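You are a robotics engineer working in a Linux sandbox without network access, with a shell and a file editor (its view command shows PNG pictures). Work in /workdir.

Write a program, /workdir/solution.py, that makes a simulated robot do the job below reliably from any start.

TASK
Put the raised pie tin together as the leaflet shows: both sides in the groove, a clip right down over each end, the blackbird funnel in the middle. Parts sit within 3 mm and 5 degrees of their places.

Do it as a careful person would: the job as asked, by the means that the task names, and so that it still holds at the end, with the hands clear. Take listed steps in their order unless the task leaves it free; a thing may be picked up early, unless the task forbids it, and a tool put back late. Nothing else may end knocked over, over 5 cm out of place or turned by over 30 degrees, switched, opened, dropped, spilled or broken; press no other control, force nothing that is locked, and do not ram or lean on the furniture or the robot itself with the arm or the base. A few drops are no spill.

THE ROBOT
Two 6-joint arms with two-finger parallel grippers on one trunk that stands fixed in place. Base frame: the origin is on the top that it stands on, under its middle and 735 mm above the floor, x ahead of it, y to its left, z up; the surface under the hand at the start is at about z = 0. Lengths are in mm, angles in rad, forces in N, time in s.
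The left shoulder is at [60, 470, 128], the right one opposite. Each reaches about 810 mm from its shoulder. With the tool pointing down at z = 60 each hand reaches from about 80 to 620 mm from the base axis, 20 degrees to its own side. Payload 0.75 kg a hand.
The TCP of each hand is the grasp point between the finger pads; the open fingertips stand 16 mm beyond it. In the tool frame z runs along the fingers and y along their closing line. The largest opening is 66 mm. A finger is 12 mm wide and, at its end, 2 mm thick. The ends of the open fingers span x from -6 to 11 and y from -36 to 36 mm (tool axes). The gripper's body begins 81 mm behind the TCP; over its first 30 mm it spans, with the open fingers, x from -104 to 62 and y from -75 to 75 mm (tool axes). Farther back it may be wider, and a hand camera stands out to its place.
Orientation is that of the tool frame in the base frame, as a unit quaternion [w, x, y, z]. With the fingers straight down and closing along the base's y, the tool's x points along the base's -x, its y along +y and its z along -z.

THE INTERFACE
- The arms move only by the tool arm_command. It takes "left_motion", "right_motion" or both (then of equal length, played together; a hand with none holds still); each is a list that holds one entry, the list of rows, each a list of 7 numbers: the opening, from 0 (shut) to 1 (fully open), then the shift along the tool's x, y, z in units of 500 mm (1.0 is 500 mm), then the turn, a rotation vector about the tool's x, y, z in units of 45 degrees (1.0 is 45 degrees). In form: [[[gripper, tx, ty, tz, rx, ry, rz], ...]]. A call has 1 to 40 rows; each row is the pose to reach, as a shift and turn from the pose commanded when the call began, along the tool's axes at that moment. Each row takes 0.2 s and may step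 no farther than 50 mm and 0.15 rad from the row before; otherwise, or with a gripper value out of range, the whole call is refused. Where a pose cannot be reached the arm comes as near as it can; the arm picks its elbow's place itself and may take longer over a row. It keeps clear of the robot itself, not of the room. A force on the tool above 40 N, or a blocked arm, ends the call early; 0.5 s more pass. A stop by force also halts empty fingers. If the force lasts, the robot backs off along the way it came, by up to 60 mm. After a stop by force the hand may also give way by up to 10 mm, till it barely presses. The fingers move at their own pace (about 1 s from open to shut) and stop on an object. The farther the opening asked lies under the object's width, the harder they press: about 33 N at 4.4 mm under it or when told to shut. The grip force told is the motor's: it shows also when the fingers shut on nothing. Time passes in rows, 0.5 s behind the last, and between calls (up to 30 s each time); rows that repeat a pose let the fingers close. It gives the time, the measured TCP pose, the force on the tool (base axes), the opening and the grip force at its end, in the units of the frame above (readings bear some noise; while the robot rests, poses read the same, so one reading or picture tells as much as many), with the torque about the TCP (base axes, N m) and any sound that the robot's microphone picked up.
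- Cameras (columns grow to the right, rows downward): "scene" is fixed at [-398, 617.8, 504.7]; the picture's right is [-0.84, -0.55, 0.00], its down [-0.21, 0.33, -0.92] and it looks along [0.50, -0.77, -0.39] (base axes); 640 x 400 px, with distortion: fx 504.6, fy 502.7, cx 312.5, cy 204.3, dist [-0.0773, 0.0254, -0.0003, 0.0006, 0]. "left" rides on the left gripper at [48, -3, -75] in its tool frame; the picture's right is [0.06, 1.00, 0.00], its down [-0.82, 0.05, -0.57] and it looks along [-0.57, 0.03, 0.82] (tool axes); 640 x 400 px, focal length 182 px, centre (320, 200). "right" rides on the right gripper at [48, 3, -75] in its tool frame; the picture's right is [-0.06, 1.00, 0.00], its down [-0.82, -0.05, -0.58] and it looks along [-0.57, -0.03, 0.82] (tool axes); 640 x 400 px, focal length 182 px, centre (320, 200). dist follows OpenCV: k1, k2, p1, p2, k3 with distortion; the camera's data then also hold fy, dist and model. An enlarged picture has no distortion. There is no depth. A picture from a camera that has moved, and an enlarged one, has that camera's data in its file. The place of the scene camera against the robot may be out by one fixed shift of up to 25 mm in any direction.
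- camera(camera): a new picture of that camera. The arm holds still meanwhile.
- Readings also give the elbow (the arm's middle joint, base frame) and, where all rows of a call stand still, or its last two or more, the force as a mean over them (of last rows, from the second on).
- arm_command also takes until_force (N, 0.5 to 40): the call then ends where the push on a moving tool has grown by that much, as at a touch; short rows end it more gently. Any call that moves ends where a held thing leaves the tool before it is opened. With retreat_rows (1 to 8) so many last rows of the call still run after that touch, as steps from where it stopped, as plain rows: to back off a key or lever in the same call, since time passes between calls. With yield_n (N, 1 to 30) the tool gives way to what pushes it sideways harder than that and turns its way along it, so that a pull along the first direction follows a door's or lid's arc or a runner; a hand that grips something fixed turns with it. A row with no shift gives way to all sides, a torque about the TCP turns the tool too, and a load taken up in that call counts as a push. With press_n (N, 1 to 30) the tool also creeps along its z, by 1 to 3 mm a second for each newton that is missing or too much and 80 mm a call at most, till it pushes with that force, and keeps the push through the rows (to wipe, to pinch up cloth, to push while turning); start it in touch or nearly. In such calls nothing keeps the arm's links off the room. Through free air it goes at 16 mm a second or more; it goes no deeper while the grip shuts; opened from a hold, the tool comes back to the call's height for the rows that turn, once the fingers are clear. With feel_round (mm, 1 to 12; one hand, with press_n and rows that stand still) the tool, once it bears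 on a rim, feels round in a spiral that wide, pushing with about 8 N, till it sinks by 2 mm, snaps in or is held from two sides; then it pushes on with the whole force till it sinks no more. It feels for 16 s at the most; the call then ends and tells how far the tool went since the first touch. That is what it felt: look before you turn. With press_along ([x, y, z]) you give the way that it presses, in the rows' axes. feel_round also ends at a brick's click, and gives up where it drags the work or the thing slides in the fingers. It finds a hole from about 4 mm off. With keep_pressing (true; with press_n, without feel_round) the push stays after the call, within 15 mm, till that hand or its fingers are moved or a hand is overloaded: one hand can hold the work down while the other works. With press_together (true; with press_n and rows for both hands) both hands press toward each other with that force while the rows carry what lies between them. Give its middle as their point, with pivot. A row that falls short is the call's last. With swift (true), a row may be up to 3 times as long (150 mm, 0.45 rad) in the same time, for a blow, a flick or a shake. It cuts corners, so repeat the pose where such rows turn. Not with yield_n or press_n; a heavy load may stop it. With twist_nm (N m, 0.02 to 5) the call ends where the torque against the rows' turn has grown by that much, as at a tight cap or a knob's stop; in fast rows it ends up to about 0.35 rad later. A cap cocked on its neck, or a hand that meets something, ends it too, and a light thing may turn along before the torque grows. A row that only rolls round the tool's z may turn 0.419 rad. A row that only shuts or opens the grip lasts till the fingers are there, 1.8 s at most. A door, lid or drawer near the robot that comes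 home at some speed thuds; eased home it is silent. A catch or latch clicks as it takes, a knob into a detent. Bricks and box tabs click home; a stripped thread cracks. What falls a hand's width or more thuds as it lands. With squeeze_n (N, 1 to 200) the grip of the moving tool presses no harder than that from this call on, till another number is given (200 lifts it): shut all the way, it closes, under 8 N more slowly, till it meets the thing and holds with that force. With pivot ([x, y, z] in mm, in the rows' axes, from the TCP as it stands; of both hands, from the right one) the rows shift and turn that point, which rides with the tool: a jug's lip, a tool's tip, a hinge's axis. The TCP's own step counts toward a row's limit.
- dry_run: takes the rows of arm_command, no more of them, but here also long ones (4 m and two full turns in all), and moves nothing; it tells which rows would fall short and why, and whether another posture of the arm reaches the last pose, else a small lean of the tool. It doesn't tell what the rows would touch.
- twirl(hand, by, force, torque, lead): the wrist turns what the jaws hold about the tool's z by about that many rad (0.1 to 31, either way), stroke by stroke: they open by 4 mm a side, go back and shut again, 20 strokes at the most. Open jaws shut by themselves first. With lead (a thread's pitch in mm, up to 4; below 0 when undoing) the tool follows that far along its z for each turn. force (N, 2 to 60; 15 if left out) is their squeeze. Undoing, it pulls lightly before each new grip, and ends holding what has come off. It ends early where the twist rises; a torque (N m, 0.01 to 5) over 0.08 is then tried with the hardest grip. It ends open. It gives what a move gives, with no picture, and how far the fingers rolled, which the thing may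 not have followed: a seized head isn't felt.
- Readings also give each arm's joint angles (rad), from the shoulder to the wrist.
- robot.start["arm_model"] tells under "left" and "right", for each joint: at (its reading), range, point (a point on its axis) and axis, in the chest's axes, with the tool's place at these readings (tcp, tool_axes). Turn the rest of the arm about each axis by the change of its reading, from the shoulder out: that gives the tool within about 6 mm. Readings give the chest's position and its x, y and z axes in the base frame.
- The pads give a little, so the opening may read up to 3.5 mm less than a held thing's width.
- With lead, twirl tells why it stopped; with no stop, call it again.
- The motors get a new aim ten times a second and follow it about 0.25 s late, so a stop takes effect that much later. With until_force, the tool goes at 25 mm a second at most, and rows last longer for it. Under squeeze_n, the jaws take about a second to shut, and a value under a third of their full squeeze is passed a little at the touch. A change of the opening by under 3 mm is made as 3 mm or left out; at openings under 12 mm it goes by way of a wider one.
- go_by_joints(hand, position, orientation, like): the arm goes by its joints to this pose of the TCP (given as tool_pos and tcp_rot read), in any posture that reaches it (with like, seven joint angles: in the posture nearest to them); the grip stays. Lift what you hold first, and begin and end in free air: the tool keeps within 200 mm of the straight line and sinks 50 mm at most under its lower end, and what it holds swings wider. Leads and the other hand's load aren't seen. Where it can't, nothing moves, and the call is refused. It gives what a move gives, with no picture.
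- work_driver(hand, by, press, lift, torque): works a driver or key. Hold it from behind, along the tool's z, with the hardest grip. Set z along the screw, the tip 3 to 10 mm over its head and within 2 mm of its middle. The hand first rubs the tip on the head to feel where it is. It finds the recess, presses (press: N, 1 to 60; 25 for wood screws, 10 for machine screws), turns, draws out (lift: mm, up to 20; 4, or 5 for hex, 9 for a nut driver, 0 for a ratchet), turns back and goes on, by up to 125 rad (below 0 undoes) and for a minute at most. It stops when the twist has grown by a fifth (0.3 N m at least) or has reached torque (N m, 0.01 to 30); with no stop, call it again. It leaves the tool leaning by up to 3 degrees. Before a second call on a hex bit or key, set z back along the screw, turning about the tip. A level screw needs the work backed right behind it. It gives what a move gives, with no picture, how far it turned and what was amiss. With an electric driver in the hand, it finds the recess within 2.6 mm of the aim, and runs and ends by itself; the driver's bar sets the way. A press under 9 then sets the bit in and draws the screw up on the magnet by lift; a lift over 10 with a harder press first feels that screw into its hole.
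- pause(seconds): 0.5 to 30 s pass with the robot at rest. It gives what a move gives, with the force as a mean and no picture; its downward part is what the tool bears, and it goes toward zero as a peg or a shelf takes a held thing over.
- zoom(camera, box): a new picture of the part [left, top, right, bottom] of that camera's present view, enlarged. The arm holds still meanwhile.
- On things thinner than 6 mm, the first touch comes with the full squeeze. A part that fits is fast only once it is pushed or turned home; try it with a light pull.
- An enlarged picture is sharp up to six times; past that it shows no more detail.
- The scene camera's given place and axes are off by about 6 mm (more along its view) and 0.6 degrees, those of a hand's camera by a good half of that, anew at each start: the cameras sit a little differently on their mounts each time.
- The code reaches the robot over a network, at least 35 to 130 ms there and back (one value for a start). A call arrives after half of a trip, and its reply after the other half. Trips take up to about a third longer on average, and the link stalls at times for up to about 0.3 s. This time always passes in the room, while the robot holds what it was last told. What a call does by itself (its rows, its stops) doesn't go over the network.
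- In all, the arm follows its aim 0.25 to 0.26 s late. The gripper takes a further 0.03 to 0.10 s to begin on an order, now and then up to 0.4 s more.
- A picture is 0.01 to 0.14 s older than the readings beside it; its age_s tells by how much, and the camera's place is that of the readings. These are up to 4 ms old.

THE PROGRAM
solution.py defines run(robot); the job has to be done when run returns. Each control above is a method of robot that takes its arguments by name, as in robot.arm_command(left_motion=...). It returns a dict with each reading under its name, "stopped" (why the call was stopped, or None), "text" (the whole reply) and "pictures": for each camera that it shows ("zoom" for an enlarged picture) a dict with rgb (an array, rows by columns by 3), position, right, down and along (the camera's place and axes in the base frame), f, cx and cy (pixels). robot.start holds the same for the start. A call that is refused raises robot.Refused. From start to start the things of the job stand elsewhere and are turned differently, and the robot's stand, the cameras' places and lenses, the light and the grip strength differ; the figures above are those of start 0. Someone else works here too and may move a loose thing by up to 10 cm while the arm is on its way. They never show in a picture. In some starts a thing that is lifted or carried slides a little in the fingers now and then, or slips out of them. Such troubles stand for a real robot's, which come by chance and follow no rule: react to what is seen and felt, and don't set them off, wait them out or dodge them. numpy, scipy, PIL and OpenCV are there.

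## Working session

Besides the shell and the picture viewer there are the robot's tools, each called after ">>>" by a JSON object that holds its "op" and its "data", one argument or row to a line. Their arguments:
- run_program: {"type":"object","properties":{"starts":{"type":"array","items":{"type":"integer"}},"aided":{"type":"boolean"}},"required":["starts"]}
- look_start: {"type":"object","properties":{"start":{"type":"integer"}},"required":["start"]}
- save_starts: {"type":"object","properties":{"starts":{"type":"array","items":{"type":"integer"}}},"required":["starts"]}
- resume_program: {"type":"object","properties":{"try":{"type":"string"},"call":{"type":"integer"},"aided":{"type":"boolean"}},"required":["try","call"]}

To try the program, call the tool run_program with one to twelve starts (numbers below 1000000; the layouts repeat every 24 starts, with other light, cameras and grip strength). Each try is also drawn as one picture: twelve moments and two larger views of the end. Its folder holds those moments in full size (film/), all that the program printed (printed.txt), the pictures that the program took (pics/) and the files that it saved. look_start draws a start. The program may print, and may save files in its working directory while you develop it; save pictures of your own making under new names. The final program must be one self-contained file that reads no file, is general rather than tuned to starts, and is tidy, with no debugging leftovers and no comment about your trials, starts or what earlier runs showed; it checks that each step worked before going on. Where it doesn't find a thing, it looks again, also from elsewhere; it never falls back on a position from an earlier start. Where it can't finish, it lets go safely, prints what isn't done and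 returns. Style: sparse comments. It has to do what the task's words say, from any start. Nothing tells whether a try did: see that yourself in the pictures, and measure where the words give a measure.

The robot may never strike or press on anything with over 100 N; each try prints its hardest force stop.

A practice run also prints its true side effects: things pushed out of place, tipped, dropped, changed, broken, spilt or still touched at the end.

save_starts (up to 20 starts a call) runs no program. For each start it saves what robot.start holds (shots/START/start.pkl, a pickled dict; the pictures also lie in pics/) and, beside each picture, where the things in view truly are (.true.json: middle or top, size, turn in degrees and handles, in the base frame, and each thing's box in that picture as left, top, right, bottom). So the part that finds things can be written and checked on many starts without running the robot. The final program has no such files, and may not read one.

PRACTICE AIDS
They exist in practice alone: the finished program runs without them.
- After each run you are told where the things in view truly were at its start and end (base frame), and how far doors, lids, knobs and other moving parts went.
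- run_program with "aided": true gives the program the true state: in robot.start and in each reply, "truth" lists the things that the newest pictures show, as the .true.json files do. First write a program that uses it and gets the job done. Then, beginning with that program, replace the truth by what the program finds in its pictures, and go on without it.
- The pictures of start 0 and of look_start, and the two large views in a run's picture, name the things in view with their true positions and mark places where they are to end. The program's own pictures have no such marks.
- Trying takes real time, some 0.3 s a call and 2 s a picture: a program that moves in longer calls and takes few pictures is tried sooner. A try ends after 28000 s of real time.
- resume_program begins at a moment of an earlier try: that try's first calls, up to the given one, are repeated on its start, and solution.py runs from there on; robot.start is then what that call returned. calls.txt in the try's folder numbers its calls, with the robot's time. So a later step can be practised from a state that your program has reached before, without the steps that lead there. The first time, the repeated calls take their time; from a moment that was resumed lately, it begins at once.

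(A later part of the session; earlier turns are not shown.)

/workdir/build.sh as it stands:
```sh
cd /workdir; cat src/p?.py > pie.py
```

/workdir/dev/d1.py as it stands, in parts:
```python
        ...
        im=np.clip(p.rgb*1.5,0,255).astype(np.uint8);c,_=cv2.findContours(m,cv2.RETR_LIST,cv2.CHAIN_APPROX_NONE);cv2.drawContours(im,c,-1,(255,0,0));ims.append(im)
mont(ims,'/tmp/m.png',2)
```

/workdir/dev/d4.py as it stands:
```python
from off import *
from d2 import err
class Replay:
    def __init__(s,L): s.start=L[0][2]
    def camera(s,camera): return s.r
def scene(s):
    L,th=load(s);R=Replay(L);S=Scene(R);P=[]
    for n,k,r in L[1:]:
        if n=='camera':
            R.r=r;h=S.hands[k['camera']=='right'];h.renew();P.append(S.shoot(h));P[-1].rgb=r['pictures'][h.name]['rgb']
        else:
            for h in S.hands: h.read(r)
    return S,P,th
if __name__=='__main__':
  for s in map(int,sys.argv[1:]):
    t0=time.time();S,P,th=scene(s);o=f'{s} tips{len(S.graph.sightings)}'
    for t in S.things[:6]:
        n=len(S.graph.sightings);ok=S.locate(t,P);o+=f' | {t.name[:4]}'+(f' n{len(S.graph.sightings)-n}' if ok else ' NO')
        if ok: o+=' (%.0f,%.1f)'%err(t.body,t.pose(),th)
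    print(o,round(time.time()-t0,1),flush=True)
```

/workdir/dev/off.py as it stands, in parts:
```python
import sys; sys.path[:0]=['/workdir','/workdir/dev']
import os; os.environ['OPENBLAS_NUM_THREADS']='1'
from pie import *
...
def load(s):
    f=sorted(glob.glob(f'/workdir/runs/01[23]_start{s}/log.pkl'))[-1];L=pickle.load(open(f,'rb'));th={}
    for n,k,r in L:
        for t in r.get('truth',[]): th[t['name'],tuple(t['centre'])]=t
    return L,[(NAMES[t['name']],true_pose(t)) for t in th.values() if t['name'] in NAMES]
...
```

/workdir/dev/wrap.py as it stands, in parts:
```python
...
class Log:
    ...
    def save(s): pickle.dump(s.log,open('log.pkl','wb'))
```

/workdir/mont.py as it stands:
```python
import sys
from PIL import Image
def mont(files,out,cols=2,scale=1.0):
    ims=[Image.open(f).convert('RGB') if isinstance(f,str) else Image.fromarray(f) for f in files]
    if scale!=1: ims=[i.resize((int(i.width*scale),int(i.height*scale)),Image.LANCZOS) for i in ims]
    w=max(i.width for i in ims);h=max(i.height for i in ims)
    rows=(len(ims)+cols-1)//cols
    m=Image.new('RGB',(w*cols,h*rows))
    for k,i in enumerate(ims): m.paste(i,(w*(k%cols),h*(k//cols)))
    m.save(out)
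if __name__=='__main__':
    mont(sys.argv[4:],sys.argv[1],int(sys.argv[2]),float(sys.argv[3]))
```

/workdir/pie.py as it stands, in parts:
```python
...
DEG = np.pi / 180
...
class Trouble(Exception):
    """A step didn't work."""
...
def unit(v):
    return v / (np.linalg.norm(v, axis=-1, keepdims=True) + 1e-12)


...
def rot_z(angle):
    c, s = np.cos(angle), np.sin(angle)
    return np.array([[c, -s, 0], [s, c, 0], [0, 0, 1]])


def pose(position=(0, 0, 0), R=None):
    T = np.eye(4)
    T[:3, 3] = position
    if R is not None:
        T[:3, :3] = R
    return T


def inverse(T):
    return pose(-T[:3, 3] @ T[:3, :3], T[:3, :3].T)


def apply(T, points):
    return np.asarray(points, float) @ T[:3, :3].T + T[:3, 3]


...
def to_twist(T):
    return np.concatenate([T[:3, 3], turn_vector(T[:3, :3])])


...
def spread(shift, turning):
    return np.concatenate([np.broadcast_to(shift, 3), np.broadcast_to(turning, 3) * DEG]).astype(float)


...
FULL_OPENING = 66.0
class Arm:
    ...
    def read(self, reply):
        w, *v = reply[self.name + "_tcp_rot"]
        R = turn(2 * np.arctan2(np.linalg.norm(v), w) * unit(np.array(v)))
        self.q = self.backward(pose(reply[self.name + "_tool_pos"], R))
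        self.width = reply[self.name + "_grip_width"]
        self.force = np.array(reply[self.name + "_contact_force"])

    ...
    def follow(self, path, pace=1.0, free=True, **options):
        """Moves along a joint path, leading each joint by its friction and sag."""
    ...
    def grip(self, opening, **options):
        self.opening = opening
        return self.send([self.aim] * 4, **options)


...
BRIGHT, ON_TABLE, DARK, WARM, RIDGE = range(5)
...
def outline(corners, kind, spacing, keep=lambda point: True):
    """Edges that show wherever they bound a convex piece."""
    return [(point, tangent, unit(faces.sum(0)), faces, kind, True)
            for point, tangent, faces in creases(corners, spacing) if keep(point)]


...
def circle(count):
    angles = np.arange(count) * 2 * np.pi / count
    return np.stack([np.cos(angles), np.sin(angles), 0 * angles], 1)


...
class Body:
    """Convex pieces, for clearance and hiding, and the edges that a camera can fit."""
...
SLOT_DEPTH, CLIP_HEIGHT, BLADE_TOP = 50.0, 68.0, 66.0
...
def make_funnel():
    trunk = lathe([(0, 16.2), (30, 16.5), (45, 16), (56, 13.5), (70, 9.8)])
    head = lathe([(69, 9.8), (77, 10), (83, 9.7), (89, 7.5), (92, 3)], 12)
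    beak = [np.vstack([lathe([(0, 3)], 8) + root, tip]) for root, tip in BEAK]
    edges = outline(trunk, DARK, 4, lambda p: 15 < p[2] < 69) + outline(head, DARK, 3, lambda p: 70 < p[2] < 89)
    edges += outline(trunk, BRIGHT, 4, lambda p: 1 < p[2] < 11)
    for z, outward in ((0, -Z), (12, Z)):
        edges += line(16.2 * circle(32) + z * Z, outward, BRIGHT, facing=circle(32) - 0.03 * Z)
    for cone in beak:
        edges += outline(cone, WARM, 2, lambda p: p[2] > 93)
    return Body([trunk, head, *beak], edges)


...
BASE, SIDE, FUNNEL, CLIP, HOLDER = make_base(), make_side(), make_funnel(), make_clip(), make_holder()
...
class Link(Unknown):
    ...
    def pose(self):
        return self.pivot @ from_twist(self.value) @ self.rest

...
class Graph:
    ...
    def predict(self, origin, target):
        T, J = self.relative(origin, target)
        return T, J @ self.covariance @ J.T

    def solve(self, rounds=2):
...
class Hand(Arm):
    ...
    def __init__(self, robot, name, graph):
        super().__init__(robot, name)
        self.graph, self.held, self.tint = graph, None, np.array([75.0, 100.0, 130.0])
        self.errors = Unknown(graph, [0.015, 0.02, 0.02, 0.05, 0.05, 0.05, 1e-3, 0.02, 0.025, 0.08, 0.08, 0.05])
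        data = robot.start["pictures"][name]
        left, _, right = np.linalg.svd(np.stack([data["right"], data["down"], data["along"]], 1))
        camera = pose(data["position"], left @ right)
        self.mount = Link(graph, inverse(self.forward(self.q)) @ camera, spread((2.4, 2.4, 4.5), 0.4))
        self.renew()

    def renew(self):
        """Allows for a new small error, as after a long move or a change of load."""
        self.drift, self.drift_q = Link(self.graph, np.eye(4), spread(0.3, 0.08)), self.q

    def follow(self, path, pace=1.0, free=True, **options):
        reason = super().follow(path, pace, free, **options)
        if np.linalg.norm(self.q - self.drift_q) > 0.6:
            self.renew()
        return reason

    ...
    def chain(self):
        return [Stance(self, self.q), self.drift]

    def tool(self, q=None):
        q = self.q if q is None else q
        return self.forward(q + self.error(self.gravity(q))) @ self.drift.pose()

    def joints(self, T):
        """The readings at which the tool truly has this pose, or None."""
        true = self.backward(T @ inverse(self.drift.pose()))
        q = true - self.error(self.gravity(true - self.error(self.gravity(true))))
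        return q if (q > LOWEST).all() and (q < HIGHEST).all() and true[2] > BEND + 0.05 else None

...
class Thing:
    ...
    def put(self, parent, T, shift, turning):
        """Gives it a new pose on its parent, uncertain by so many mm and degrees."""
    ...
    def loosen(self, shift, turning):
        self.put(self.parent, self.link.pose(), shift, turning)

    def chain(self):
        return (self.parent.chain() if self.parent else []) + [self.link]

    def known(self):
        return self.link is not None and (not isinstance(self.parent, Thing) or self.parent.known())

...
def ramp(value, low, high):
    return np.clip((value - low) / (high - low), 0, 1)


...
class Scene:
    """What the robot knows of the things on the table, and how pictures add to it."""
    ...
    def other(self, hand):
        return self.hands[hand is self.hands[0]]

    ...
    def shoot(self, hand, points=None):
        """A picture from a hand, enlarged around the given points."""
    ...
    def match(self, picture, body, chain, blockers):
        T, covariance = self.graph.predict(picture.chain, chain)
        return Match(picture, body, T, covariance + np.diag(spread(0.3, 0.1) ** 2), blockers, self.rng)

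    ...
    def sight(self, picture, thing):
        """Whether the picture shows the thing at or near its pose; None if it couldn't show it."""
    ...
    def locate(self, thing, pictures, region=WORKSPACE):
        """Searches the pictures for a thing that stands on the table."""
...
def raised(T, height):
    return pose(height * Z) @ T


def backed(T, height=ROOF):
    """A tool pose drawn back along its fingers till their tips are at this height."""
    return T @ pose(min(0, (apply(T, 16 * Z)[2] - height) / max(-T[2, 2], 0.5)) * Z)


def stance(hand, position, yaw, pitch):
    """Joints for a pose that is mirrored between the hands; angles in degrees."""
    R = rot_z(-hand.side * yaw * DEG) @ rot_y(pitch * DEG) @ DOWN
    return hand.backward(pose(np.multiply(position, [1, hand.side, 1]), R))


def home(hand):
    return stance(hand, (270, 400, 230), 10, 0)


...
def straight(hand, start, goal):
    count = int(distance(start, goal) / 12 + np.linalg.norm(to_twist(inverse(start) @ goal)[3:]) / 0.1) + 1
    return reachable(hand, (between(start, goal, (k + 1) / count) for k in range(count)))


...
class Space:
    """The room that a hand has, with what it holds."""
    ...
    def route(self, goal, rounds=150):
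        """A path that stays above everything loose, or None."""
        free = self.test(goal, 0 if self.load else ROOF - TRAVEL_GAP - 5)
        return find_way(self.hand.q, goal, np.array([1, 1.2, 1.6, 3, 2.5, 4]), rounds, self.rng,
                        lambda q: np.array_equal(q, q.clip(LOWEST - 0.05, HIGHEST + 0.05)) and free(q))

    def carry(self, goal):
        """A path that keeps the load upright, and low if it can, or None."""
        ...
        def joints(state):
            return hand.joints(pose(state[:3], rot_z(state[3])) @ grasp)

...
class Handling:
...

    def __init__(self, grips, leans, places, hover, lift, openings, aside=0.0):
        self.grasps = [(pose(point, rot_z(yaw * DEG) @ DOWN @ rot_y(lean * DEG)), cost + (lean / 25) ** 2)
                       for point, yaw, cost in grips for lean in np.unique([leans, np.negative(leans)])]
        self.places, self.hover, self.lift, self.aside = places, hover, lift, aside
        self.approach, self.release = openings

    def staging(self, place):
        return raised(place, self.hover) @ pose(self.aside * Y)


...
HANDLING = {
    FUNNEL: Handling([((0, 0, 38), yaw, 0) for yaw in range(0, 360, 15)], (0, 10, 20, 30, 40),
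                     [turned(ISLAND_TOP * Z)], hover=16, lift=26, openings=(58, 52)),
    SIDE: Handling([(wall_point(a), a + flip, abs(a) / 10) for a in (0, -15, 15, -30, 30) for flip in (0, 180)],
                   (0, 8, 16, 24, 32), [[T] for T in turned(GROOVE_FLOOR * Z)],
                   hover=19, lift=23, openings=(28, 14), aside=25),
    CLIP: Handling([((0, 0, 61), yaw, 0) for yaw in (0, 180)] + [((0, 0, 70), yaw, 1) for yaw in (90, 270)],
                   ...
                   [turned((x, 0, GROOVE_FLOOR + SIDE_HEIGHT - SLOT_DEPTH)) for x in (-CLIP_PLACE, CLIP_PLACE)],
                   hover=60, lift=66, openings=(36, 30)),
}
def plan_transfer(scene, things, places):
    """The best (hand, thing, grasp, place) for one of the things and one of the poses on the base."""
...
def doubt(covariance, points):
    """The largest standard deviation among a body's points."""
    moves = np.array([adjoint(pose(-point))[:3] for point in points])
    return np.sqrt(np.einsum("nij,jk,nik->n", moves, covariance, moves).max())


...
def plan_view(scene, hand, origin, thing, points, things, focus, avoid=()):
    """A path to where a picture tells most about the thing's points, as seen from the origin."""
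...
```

```bash
cd /workdir; cat > src/p8.py <<'E'


# ---------------------------------------------------------------- the job

SURVEY = [((280, 260, 275), 0, -4), ((220, 110, 265), 80, -4), ((240, 260, 275), 0, 14), ((185, 290, 265), 10, 31)]
ORDER = [(FUNNEL, "the funnel"), (SIDE, "a side"), (CLIP, "a clip")]


def report(*words):
    print(*words)


class Job:
    def __init__(self, robot):
        self.scene = Scene(robot)
        self.seated = {}

    # -------- moving

    def go(self, hand, path, pace=1.0, **options):
        reason = "no way there" if path is None else hand.follow(path, pace, **options)
        if reason:
            raise Trouble(f"the {hand.name} hand stopped: {reason}")

    def travel(self, hand, goal):
        if goal is None:
            raise Trouble(f"out of the {hand.name} hand's reach")
        space = Space(self.scene, hand)
        self.go(hand, space.carry(goal) if hand.held else space.route(goal), 0.7 if hand.held else 1.0)

    def park(self, hand):
        if np.abs(hand.q - home(hand)).max() > 0.1:
            self.travel(hand, home(hand))

    def glide(self, hand, T, pace=0.5, **options):
        self.go(hand, straight(hand, hand.tool(), T), pace, **options)

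    def settle(self, hand, T, points, tolerance):
        """Corrects the tool till points that ride with it are where they belong; the joints stick a little."""
        for k in range(8):
            self.glide(hand, T, 0.3)
            miss = (apply(hand.tool(), points) - apply(T, points)) * [1, 1, 0.6]
            if np.linalg.norm(miss, axis=1).max() < tolerance * (1 + k / 5):
                break
        report('   settle', k + 1, miss.round(1).tolist())

    # -------- looking

    def survey(self):
        pictures = []
        for views in (SURVEY[:1], SURVEY[1:]):
            for hand in self.scene.hands:
                for view in views:
                    self.travel(hand, stance(hand, *view))
                    pictures.append(self.scene.shoot(hand))
        return pictures

    def find_all(self):
        scene = self.scene
        pictures = self.survey()
        for thing in scene.things[:6]:
            scene.locate(thing, pictures)
        for clip, x in zip(scene.clips, (-30, 30)):
            clip.put(scene.holder, pose((x, 0, BLADE_TOP - SLOT_DEPTH)), (1, 0.4, 0.3), 0.7)

    def look(self, hand, things, focus):
        picture = self.scene.shoot(hand, focus)
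        seen = [self.scene.sight(picture, thing) for thing in things]
        report('   look', hand.name, round(picture.f), [(t.name, s) for t, s in zip(things, seen)])
        return seen

    def measure(self, hand, origin, thing, points, tolerance, things):
        """Looks from the hand, then from the other one, till the thing's points are known well enough."""
        scene, helper, used, seen = self.scene, self.scene.other(hand), [], False
        for k in range(4):
            focus = np.vstack([apply(t.pose(), t.body.corners) for t in things[:1 if thing.body is CLIP else 2]])
            if k:
                self.go(helper, plan_view(scene, helper, origin, thing, points, things, focus, used))
                used.append(helper.q)
            seen |= bool(self.look(helper if k else hand, things, focus)[0])
            sigma = doubt(scene.graph.predict(origin.chain(), thing.chain())[1], points)
            report('   sigma', round(sigma, 2))
            if seen and sigma < tolerance * (1 + k / 4):
                return
        raise Trouble(f"can't make out the {thing.name}")

    # -------- handling

    def pick(self, hand, thing, grasp):
        scene, handling = self.scene, HANDLING[thing.body]
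        self.park(scene.other(hand))
        self.travel(hand, hand.joints(backed(thing.pose() @ grasp)))
        picture = scene.shoot(hand)
        report('   wide', [(t.name, scene.sight(picture, t)) for t in scene.things if t.known() and len(t.body.edges)])
        self.measure(hand, hand, thing, grasp[None, :3, 3], 1.2, [thing] + [thing.parent] * bool(thing.parent))
        hand.grip(handling.approach)
        self.glide(hand, thing.pose() @ grasp @ pose(-8 * Z))
        self.settle(hand, thing.pose() @ grasp, np.zeros((1, 3)), 1.0)
        self.look(hand, [thing], apply(thing.pose(), thing.body.corners))
        held = inverse(hand.tool()) @ thing.pose()
        hand.grip(0)
        report('   gripped', hand.width, to_twist(held @ grasp).round(2))
        hand.renew()
        hand.held = thing
        thing.put(hand, held, 2, 2)
        self.glide(hand, raised(hand.tool(), handling.lift), 0.3, free=False)

    def place(self, hand, place):
        scene, thing = self.scene, hand.held
        handling, base = HANDLING[thing.body], scene.base
        things = [thing, base] + [t for t in self.seated if t.body is SIDE]

        def tool_for(T):
            return base.pose() @ T @ inverse(thing.link.pose())

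        self.travel(hand, hand.joints(tool_for(handling.staging(place))))
        thing.loosen(2, 2)
        self.measure(hand, base, thing, handling.points, 0.5, things)
        points = apply(thing.link.pose(), handling.points)
        if handling.aside:
            self.glide(hand, tool_for(raised(place, handling.hover) @ pose(3 * Y)), 0.3)
        aim = place @ pose(bool(handling.aside) * 0.5 * Y)
        self.settle(hand, tool_for(raised(aim, handling.entry + 3)), points, 0.7)
        self.measure(hand, base, thing, handling.points, 0.5, things)
        report('   before', self.offset(thing, place), hand.force)
        self.settle(hand, tool_for(raised(aim, handling.entry + 3)), apply(thing.link.pose(), handling.points), 0.7)
        self.glide(hand, tool_for(raised(aim, -3)), 0.15, free=False)
        report('   down', self.offset(thing, place), hand.force)
        hand.grip(handling.release)
        thing.put(base, inverse(base.pose()) @ thing.pose(), 2, 2)
        base.loosen(2, 1.5)
        hand.held = None
        hand.renew()
        self.glide(hand, raised(hand.tool(), 3), 0.2, free=False)
        self.glide(hand, backed(hand.tool()), 0.4)
        hand.grip(FULL_OPENING)
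        self.measure(hand, base, thing, handling.points, 0.6, things)
        report('   result', self.offset(thing, place))
        self.seated[thing] = place

    def offset(self, thing, place):
        return (to_twist(inverse(self.scene.base.pose() @ place) @ thing.pose()) / spread(1, 1)).round(1)

    def assemble(self):
        self.find_all()
        for body, _ in ORDER:
            for _ in HANDLING[body].places:
                things = [t for t in self.scene.things if t.body is body and t not in self.seated]
                places = [T for poses in HANDLING[body].places for T in poses
                          if not any(P is Q for P in poses for Q in self.seated.values())]
                hand, thing, grasp, place = plan_transfer(self.scene, things, places)
                report(thing.name, hand.name, grasp[:3, 3].round(), round(np.arcsin(grasp[2, 0]) / DEG))
                self.pick(hand, thing, grasp)
                self.place(hand, place)
        for hand in self.scene.hands:
            self.park(hand)


def run(robot):
    Job(robot).assemble()
E
python - <<'E'
def sub(f,a,b):
    s=open(f).read();assert a in s,(f,a);open(f,'w').write(s.replace(a,b))
sub('src/p7.py','''    def __init__(self, grips, leans, places, hover, lift, openings, aside=0.0):''','''    def __init__(self, grips, leans, places, points, entry, lift, openings, aside=0.0):''')
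sub('src/p7.py','''        self.places, self.hover, self.lift, self.aside = places, hover, lift, aside
''','''        self.places, self.points, self.lift, self.aside = places, np.array(points, float), lift, aside
        self.entry, self.hover = entry, entry + 11
''')
sub('src/p7.py','hover=16, lift=26','[(0, 0, 0)], entry=6, lift=26')
sub('src/p7.py','hover=19, lift=23','[(-75, 8, 0), (0, 48, 0), (75, 8, 0)], entry=7, lift=23')
sub('src/p7.py','hover=60, lift=66','[(0, 0, 0)], entry=SLOT_DEPTH, lift=66')
sub('src/p2.py','''    for cone in beak:
        edges += outline(cone, WARM, 2, lambda p: p[2] > 93)
    return Body([trunk, head, *beak], edges)''','''    return Body([trunk, head, *beak], edges, least_share=0.5)''')
E
sh build.sh; cat > dev/devrun.py <<'E'
"""solution.py for development: logs calls, draws every match."""
import sys,os,traceback,time; os.environ['OPENBLAS_NUM_THREADS']='1'; sys.path[:0]=['/workdir','/workdir/dev']
import pie,numpy as np,cv2
from wrap import Log
from off import draw
np.set_printoptions(precision=1,suppress=True,linewidth=170)
def run(robot,main=None):
    r=Log(robot);os.makedirs('fits',exist_ok=True);f=open('trace.txt','w');t0=time.time()
    def rep(*w): print(f'{r.n:3}',*w,file=f,flush=True)
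    pie.report=rep
    mt=pie.Scene.match_thing;fits=[]
    def match_thing(s,p,t):
        m=mt(s,p,t)
        if m.in_view and r.n>16:
            fits.append((r.n,t.name,m.T,m.edges['point'],m.agreeing,m.good,m.surprise))
            rep(f'        {t.name} {m.count}/{len(m.edges)} s{m.surprise:.1f}')
        return m
    pie.Scene.match_thing=match_thing
    try: (main or pie.run)(r)
    except Exception: traceback.print_exc(file=f);print(traceback.format_exc()[-300:])
    finally:
        pie.Scene.match_thing=mt
        r.save();import pickle;pickle.dump(fits,open('fits.pkl','wb'));os.rmdir('fits');rep('real',round(time.time()-t0),'cpu',round(time.process_time()))
E
cat > solution.py <<'E'
import sys; sys.path[:0]=['/workdir/dev']
from devrun import run
E
cat > dev/sf.py <<'E'
"""sf.py RUN [first last] [name]: montage of the fits of a run -> /tmp/m.png"""
from off import *
d=sorted(glob.glob('/workdir/runs/'+sys.argv[1]+'*'))[-1];L=pickle.load(open(d+'/log.pkl','rb'));F=pickle.load(open(d+'/fits.pkl','rb'))
calls=[int(a) for a in sys.argv[2].split(',')] if ',' in sys.argv[2] else range(*[int(a)+k for k,a in enumerate(sys.argv[2].split('-'))])
sc=float(sys.argv[3]) if len(sys.argv)>3 else .75
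ims=[]
for n in calls:
    if n>=len(L) or L[n][0] not in('camera','zoom'): continue
    p=list(L[n][2]['pictures'].values())[0];im=p['rgb'].copy();last={}
    for f in F:
        if f[0]==n: last[f[1],tuple((f[2][:3,3]/40).round())]=f
    for _,name,T,pts,ok,good,su in last.values():
        P=apply(T,pts);u=P[:,:2]/P[:,2:]*p['f']+[p['cx']-.5,p['cy']-.5]
        for x,o in zip(u,ok): cv2.circle(im,tuple((x*16).astype(int)),26,((0,255,0) if good else (255,255,0)) if o else (255,0,0),-1,cv2.LINE_AA,4)
    cv2.putText(im,f"{n} {L[n][1]['camera'][0]}",(4,22),0,.8,(255,0,255),2);ims.append(im)
mont(ims,'/tmp/m.png',min(len(ims),int(1920/640/sc)),sc)
E
```

```text
(no output)
```

>>> {"op": "run_program", "data": {
  "starts": [2],
  "aided": true
}}

```text
start 2: the program ran to its end; ended at 182 s after 84 calls; force stops 0; side effects: rp side1 is still touched; picture: runs/014_start2/film.png
truly, at the start (base frame, mm): pie tin base middle [252.0, -57.0, 9.0], turned -27.0 degrees; fluted tin side middle [182.0, 149.0, 38.0], turned -6.0 degrees; fluted tin side middle [255.0, -292.0, 38.0], turned 35.0 degrees; copper clip middle [46.0, -173.0, 50.0], turned -119.0 degrees; blackbird pie funnel middle [47.0, 225.0, 46.0], turned 107.0 degrees; clip holder middle [60.0, -147.0, 33.0], turned -119.0 degrees; leaflet middle [517.0, -13.0, 133.0], turned -84.0 degrees
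truly, at the end (base frame, mm): pie tin base middle [252.0, -58.0, 9.0], turned -27.0 degrees; fluted tin side middle [263.0, -35.0, 54.0], turned -27.0 degrees; fluted tin side middle [255.0, -292.0, 38.0], turned 35.0 degrees; copper clip middle [75.0, -120.0, 50.0], turned -119.0 degrees; copper clip middle [46.0, -173.0, 50.0], turned -119.0 degrees; blackbird pie funnel middle [252.0, -58.0, 57.0], turned -99.0 degrees; leaflet middle [517.0, -13.0, 133.0], turned -84.0 degrees; clip holder middle [60.0, -147.0, 33.0], turned -119.0 degrees
pie.py", line 1334, in place
    self.measure(hand, base, thing, handling.points, 0.5, things)
    ~~~~~~~~~~~~^^^^^^^^^^^^^^^^^^^^^^^^^^^^^^^^^^^^^^^^^^^^^^^^^
  File "/workdir/pie.py", line 1295, in measure
    raise Trouble(f"can't make out the {thing.name}")
pie.Trouble: can't make out the side
```

```bash
cd /workdir; cat runs/014_start2/trace.txt | head -120; cd dev; python sf.py 014 17-84 0.6
```

```text
 16 funnel left [ 0.  0. 38.] -10
 20         funnel 70/82 s2.0
 20    wide [('base', None), ('clip holder', None), ('side', None), ('side', None), ('funnel', np.True_), ('clip', None), ('clip', None)]
 21         funnel 51/84 s1.1
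 21    look left 679 [('funnel', np.True_)]
 21    sigma 0.79
 24    settle 1 [[0.5, 0.6, -0.4]]
 25         funnel 53/80 s0.9
 25    look left 248 [('funnel', np.True_)]
 26    gripped 31.6 [ 0.5  1.2 -1.3 -0.   0.  -0. ]
 31         funnel 51/61 s2.1
 31         base 52/52 s2.5
 31    look left 182 [('funnel', np.True_), ('base', np.True_)]
 31    sigma 0.68
 33         funnel 23/63 s2.4
 33         funnel 26/63 s0.6
 33         base 80/85 s2.0
 33    look right 516 [('funnel', np.False_), ('base', np.True_)]
 33    sigma 0.68
 35         funnel 26/62 s1.9
 35         funnel 16/65 s1.6
 35         base 100/100 s1.2
 35    look right 626 [('funnel', np.False_), ('base', np.True_)]
 35    sigma 0.68
 39    settle 4 [[0.6, 0.1, -0.4]]
 40         funnel 48/61 s0.2
 40         base 49/49 s0.4
 40    look left 182 [('funnel', np.True_), ('base', np.True_)]
 40    sigma 0.51
 42         funnel 33/60 s1.9
 42         base 96/97 s1.7
 42    look right 660 [('funnel', np.True_), ('base', np.True_)]
 42    sigma 0.44
 42    before [-0.7 -0.3  8.3 -0.4 -0.3 -0.2] [ 1.3 -4.2 -2.6]
 46    settle 4 [[-0.1, -0.5, -0.2]]
 47    down [-0.9  1.4  1.7  0.2  0.3  0. ] [ 1.3 -0.9  6.8]
 52         funnel 47/61 s0.6
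 52         base 102/105 s0.9
 52    look left 361 [('funnel', np.True_), ('base', np.True_)]
 52    sigma 1.06
 54         funnel 50/67 s0.9
 54         base 102/103 s1.6
 54    look right 692 [('funnel', np.True_), ('base', np.True_)]
 54    sigma 0.64
 54    result [-0.8  0.6  0.7 -0.   0.3 -0.8]
 54 side left [ 0. 48. 72.] -8
 57         base 55/59 s0.6
 57         side 70/70 s1.2
 57         funnel 15/15 s1.2
 57    wide [('base', np.True_), ('clip holder', None), ('side', None), ('side', np.True_), ('funnel', np.True_), ('clip', None), ('clip', None)]
 58         side 69/70 s0.9
 58    look left 288 [('side', np.True_)]
 58    sigma 0.5
 61    settle 1 [[-0.3, -0.2, 0.5]]
 62         side 40/44 s0.6
 62    look left 227 [('side', np.True_)]
 63    gripped 2.8 [-0.1  0.1  0.9 -0.   0.   0. ]
 66         side 5/17 s1.5
 66         side 5/23 s1.4
 66         base 29/29 s1.5
 66    look left 230 [('side', np.False_), ('base', np.True_)]
 66    sigma 7.05
 68         side 69/86 s1.3
 68         base 101/103 s1.2
 68    look right 575 [('side', np.True_), ('base', np.True_)]
 68    sigma 1.61
 70         side 40/68 s2.0
 70         side 47/70 s1.1
 70         base 84/85 s1.7
 70    look right 472 [('side', np.True_), ('base', np.True_)]
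 70    sigma 2.13
 72         side 55/84 s2.0
 72         base 102/102 s1.5
 72    look right 595 [('side', np.True_), ('base', np.True_)]
 72    sigma 0.83
 77    settle 4 [[-0.4, 0.3, 0.0], [-0.4, 0.4, -0.3], [-0.3, 0.5, -0.5]]
 78         side 1/18 s2.3
 78         side 2/25 s1.5
 78         base 50/50 s1.0
 78    look left 232 [('side', np.False_), ('base', np.True_)]
 78    sigma 0.83
 80         side 46/84 s0.9
 80         side 54/82 s1.2
 80         base 61/61 s1.0
 80    look right 643 [('side', np.True_), ('base', np.True_)]
 80    sigma 2.14
 82         side 22/60 s2.1
 82         side 18/47 s1.8
 82         base 86/86 s1.2
 82    look right 484 [('side', np.False_), ('base', np.True_)]
 82    sigma 2.14
 84         side 30/63 s3.2
 84         side 35/65 s2.0
 84         base 85/85 s0.9
 84    look right 490 [('side', np.False_), ('base', np.True_)]
 84    sigma 2.14
Traceback (most recent call last):
  File "/workdir/dev/devrun.py", line 19, in run
    try: (main or pie.run)(r)
         ~~~~~~~~~~~~~~~~~^^^
  File "/workdir/pie.py", line 1370, in run
    Job(robot).assemble()
    ~~~~~~~~~~~~~~~~~~~^^
  File "/workdir/pie.py", line 1364, in assemble
    self.place(hand, place)
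    ~~~~~~~~~~^^^^^^^^^^^^^
  File "/workdir/pie.py", line 1334, in place
    self.measure(hand, base, thing, handling.points, 0.5, things)
    ~~~~~~~~~~~~^^^^^^^^^^^^^^^^^^^^^^^^^^^^^^^^^^^^^^^^^^^^^^^^^
  File "/workdir/pie.py", line 1295, in measure
    raise Trouble(f"can't make out the {thing.name}")
pie.Trouble: can't make out the side
 84 real 264 cpu 20
```

View /tmp/m.png

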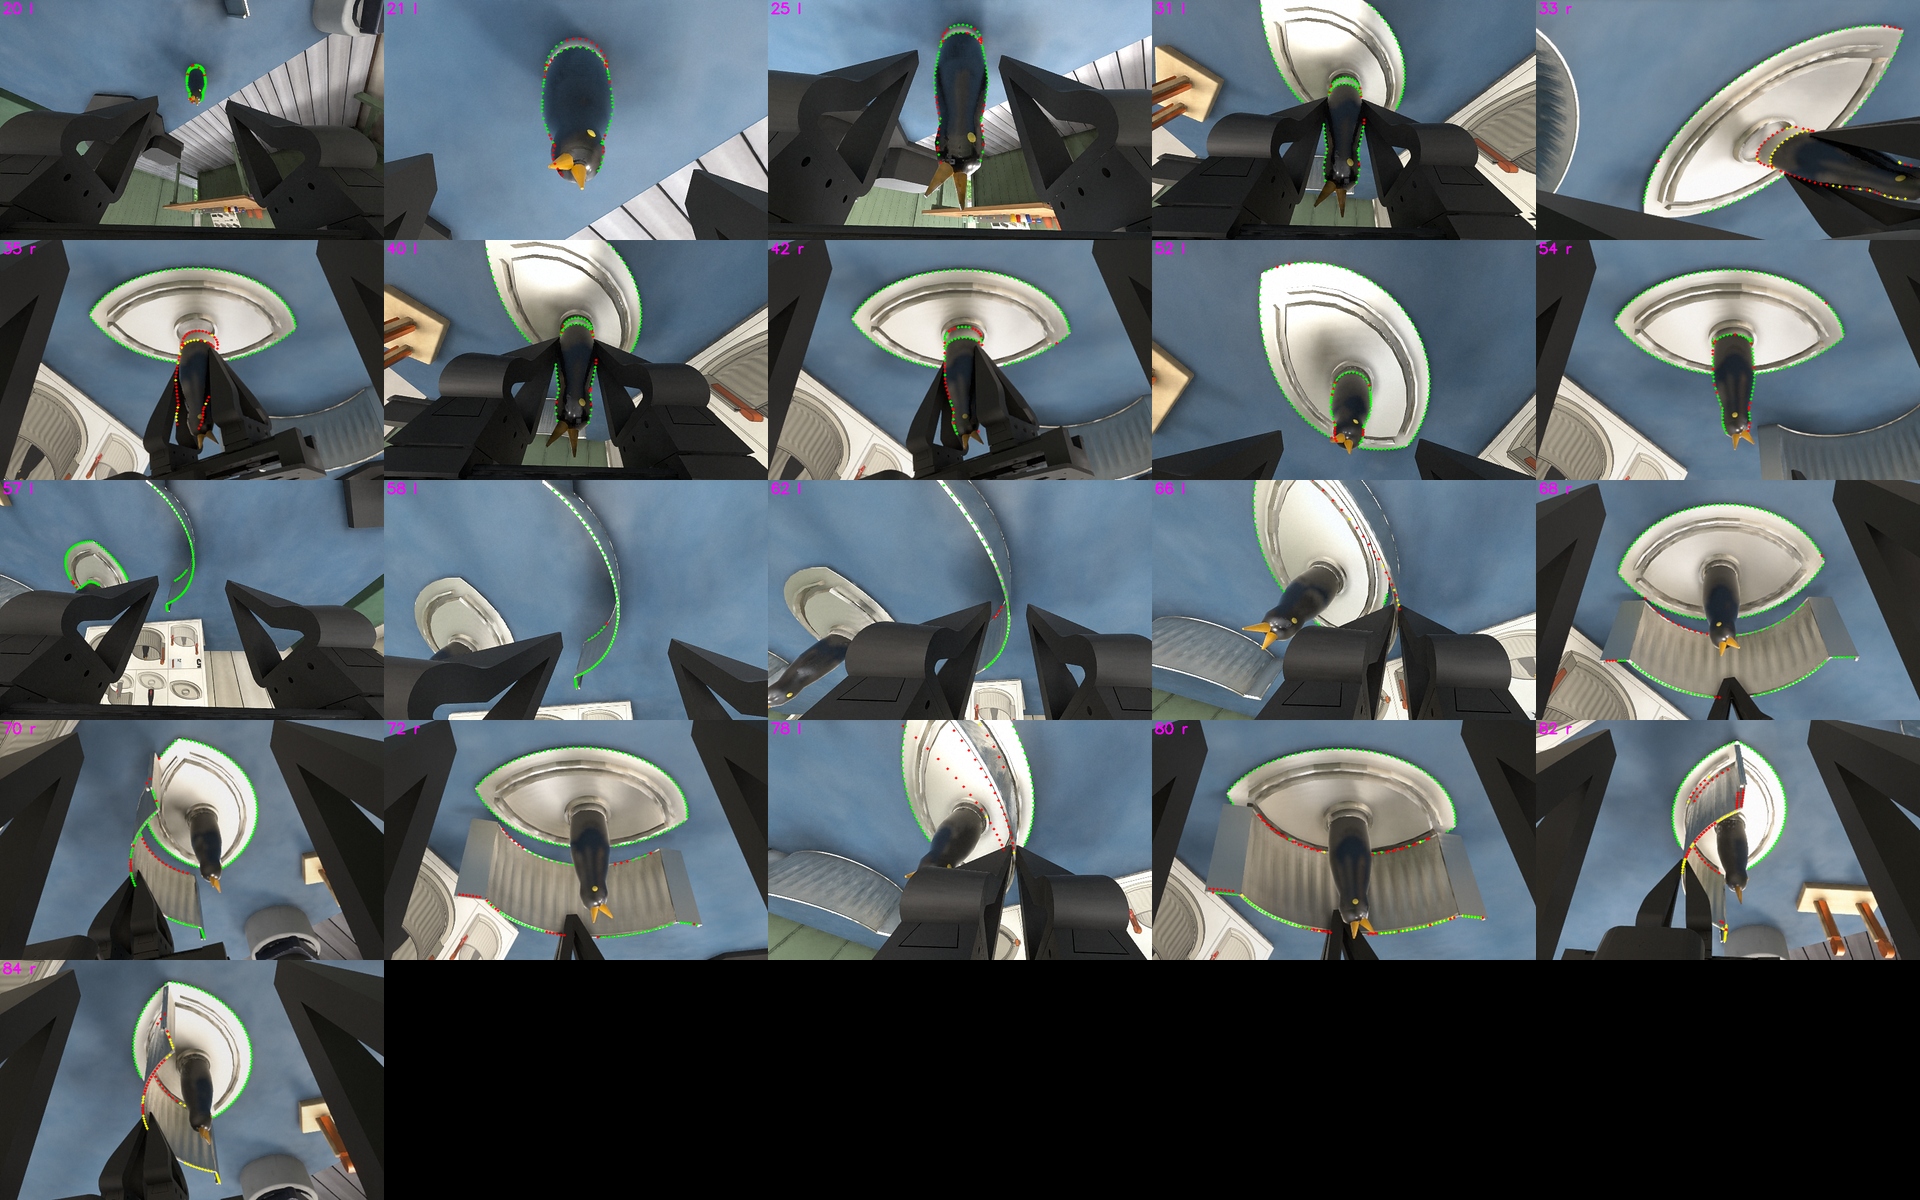

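```bash
cd /workdir; cat > dev/raw.py <<'E'
from off import *
d=sorted(glob.glob('/workdir/runs/'+sys.argv[1]+'*'))[-1];L=pickle.load(open(d+'/log.pkl','rb'))
sc=float(sys.argv[3]) if len(sys.argv)>3 else 1
ims=[list(L[int(n)][2]['pictures'].values())[0]['rgb'] for n in sys.argv[2].split(',')]
mont(ims,'/tmp/m.png',min(len(ims),int(1920/640/sc)),sc)
E
cd dev; python raw.py 014 66,72,78,80,82,84 1
```

```text
(no output)
```

View /tmp/m.png

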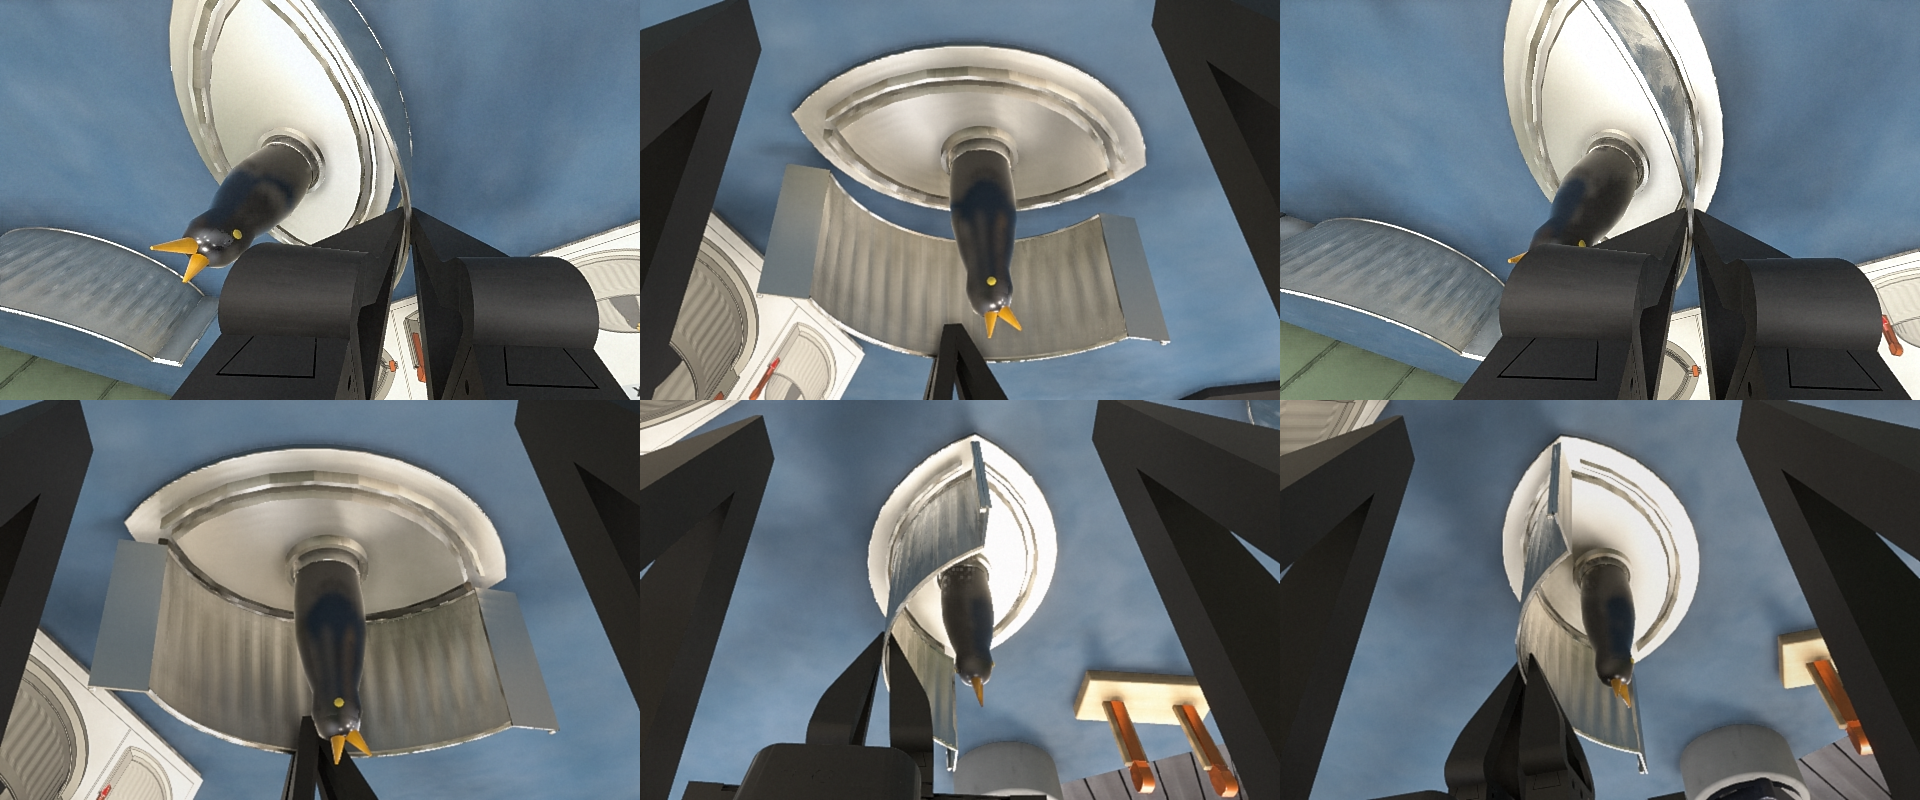

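```bash
cd /workdir/dev; cat > e1.py <<'E'
from off import *
from scipy.optimize import least_squares
d='/workdir/runs/014_start2';L=pickle.load(open(d+'/log.pkl','rb'));F=pickle.load(open(d+'/fits.pkl','rb'))
V=[]
for n in (52,54,66,68,70,72,80,82,84):
    T=[f[2] for f in F if f[0]==n and f[1]=='base'][-1];p=list(L[n][2]['pictures'].values())[0];c=p['rgb'].astype(float)
    m=ramp((c[...,0]-c[...,2])/(c[...,0]+c[...,2]+20),.15,.45)
    V.append((n,T,p,m))
def render(x,T,p,sgn):
    M=T@pose([x[0],x[1],11],rot_z(x[2]+sgn));im=np.zeros((400*4,640*4),np.uint8)
    shapes=[]
    for k in (3,9):
        a=np.array([0,x[k],x[k+1]]);b=np.array([0,x[k+2],x[k+3]]);ax=unit(b-a);ring=circle(16)[:,:1]*X+circle(16)[:,1:2]*np.cross(ax,X)
        shapes.append(np.vstack([a+x[k+4]*ring,b+x[k+5]*ring]))
    eye=inverse(M)[:3,3]
    for s in(-1,1):
        if s*eye[0]/np.linalg.norm(eye-[0,0,81])>-.1: shapes.append(np.array([s*x[15],x[16],x[17]])+x[18]*circle(16)[:,[2,0,1]])
    for S in shapes:
        P=apply(M,S);u=(P[:,:2]/P[:,2:]*p['f']+[p['cx'],p['cy']])*4-.5
        cv2.fillConvexPoly(im,cv2.convexHull((u*16).astype(np.int32)),255,cv2.LINE_AA,4)
    P=apply(M,[0,0,94]);u=P[:2]/P[2]*p['f']+[p['cx'],p['cy']]
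    return cv2.resize(im,(640,400),interpolation=cv2.INTER_AREA)/255.,u,p['f']/P[2]
best=None
for sgn in(0,np.pi):
    x=np.array([-.5,.5,-72*DEG,-2,90,-2,104,3,.5,3,90,10,103,3,.5,10,0,81,2.]);
    W=[render(x,T,p,sgn)[1:] for n,T,p,m in V]
    def res(x,b):
        o=[]
        for (n,T,p,m),(u,s) in zip(V,W):
            r=render(x,T,p,sgn)[0];k=int(24*s);sl=np.s_[max(0,int(u[1])-k):int(u[1])+k,max(0,int(u[0])-k):int(u[0])+k]
            o.append(cv2.GaussianBlur(r[sl]-m[sl],(0,0),b*s).ravel()/s)
        return np.concatenate(o+[[.01*(x[4]-90),.01*(x[10]-90)]])
    for b in(3,1.2,.5):
        for it in range(5):
            r=res(x,b);st=np.full(len(x),.15);st[2]=.02;J=np.stack([(res(x+e,b)-r)/e.sum() for e in np.diag(st)],1)
            x=x-np.linalg.solve(J.T@J+np.diag(.002/st**2*b),J.T@r)
    c=(res(x,.5)**2).sum();print(sgn,round(c,1),x[:2],x[2]/DEG,x[3:9],x[9:15],x[15:])
    if best is None or c<best[0]:best=(c,x,sgn,W)
c,x,sgn,W=best;ims=[]
for (n,T,p,m),(u,s) in zip(V,W):
    r=render(x,T,p,sgn)[0];M=np.array([[8/s,0,160-8/s*u[0]],[0,8/s,160-8/s*u[1]]]);im=cv2.warpAffine(p['rgb'],M,(320,320));rr=cv2.warpAffine(r,M,(320,320))
    cv2.drawContours(im,cv2.findContours((rr>.5).astype(np.uint8),cv2.RETR_LIST,1)[0],-1,(255,0,0));ims.append(im)
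mont(ims,'/tmp/m.png',5)
E
time python e1.py
```

```text
0 71.3 [7.92 3.64] -70.7790437253434 [ -9.09  92.25 -10.85 102.55   2.7    0.23] [ -4.06  90.97   4.22 101.47   2.84  -0.45] [10.62 -7.94 82.89  1.84]
3.141592653589793 472.6 [24.25 11.65] -65.84711424166443 [ 19.93  91.06  27.42 117.97   2.3    0.36] [ 26.85  91.85  28.97 102.14   2.74  -0.37] [10.8  25.57 83.04  1.82]
real	0m14.490s
user	0m19.553s
sys	0m1.987s
```

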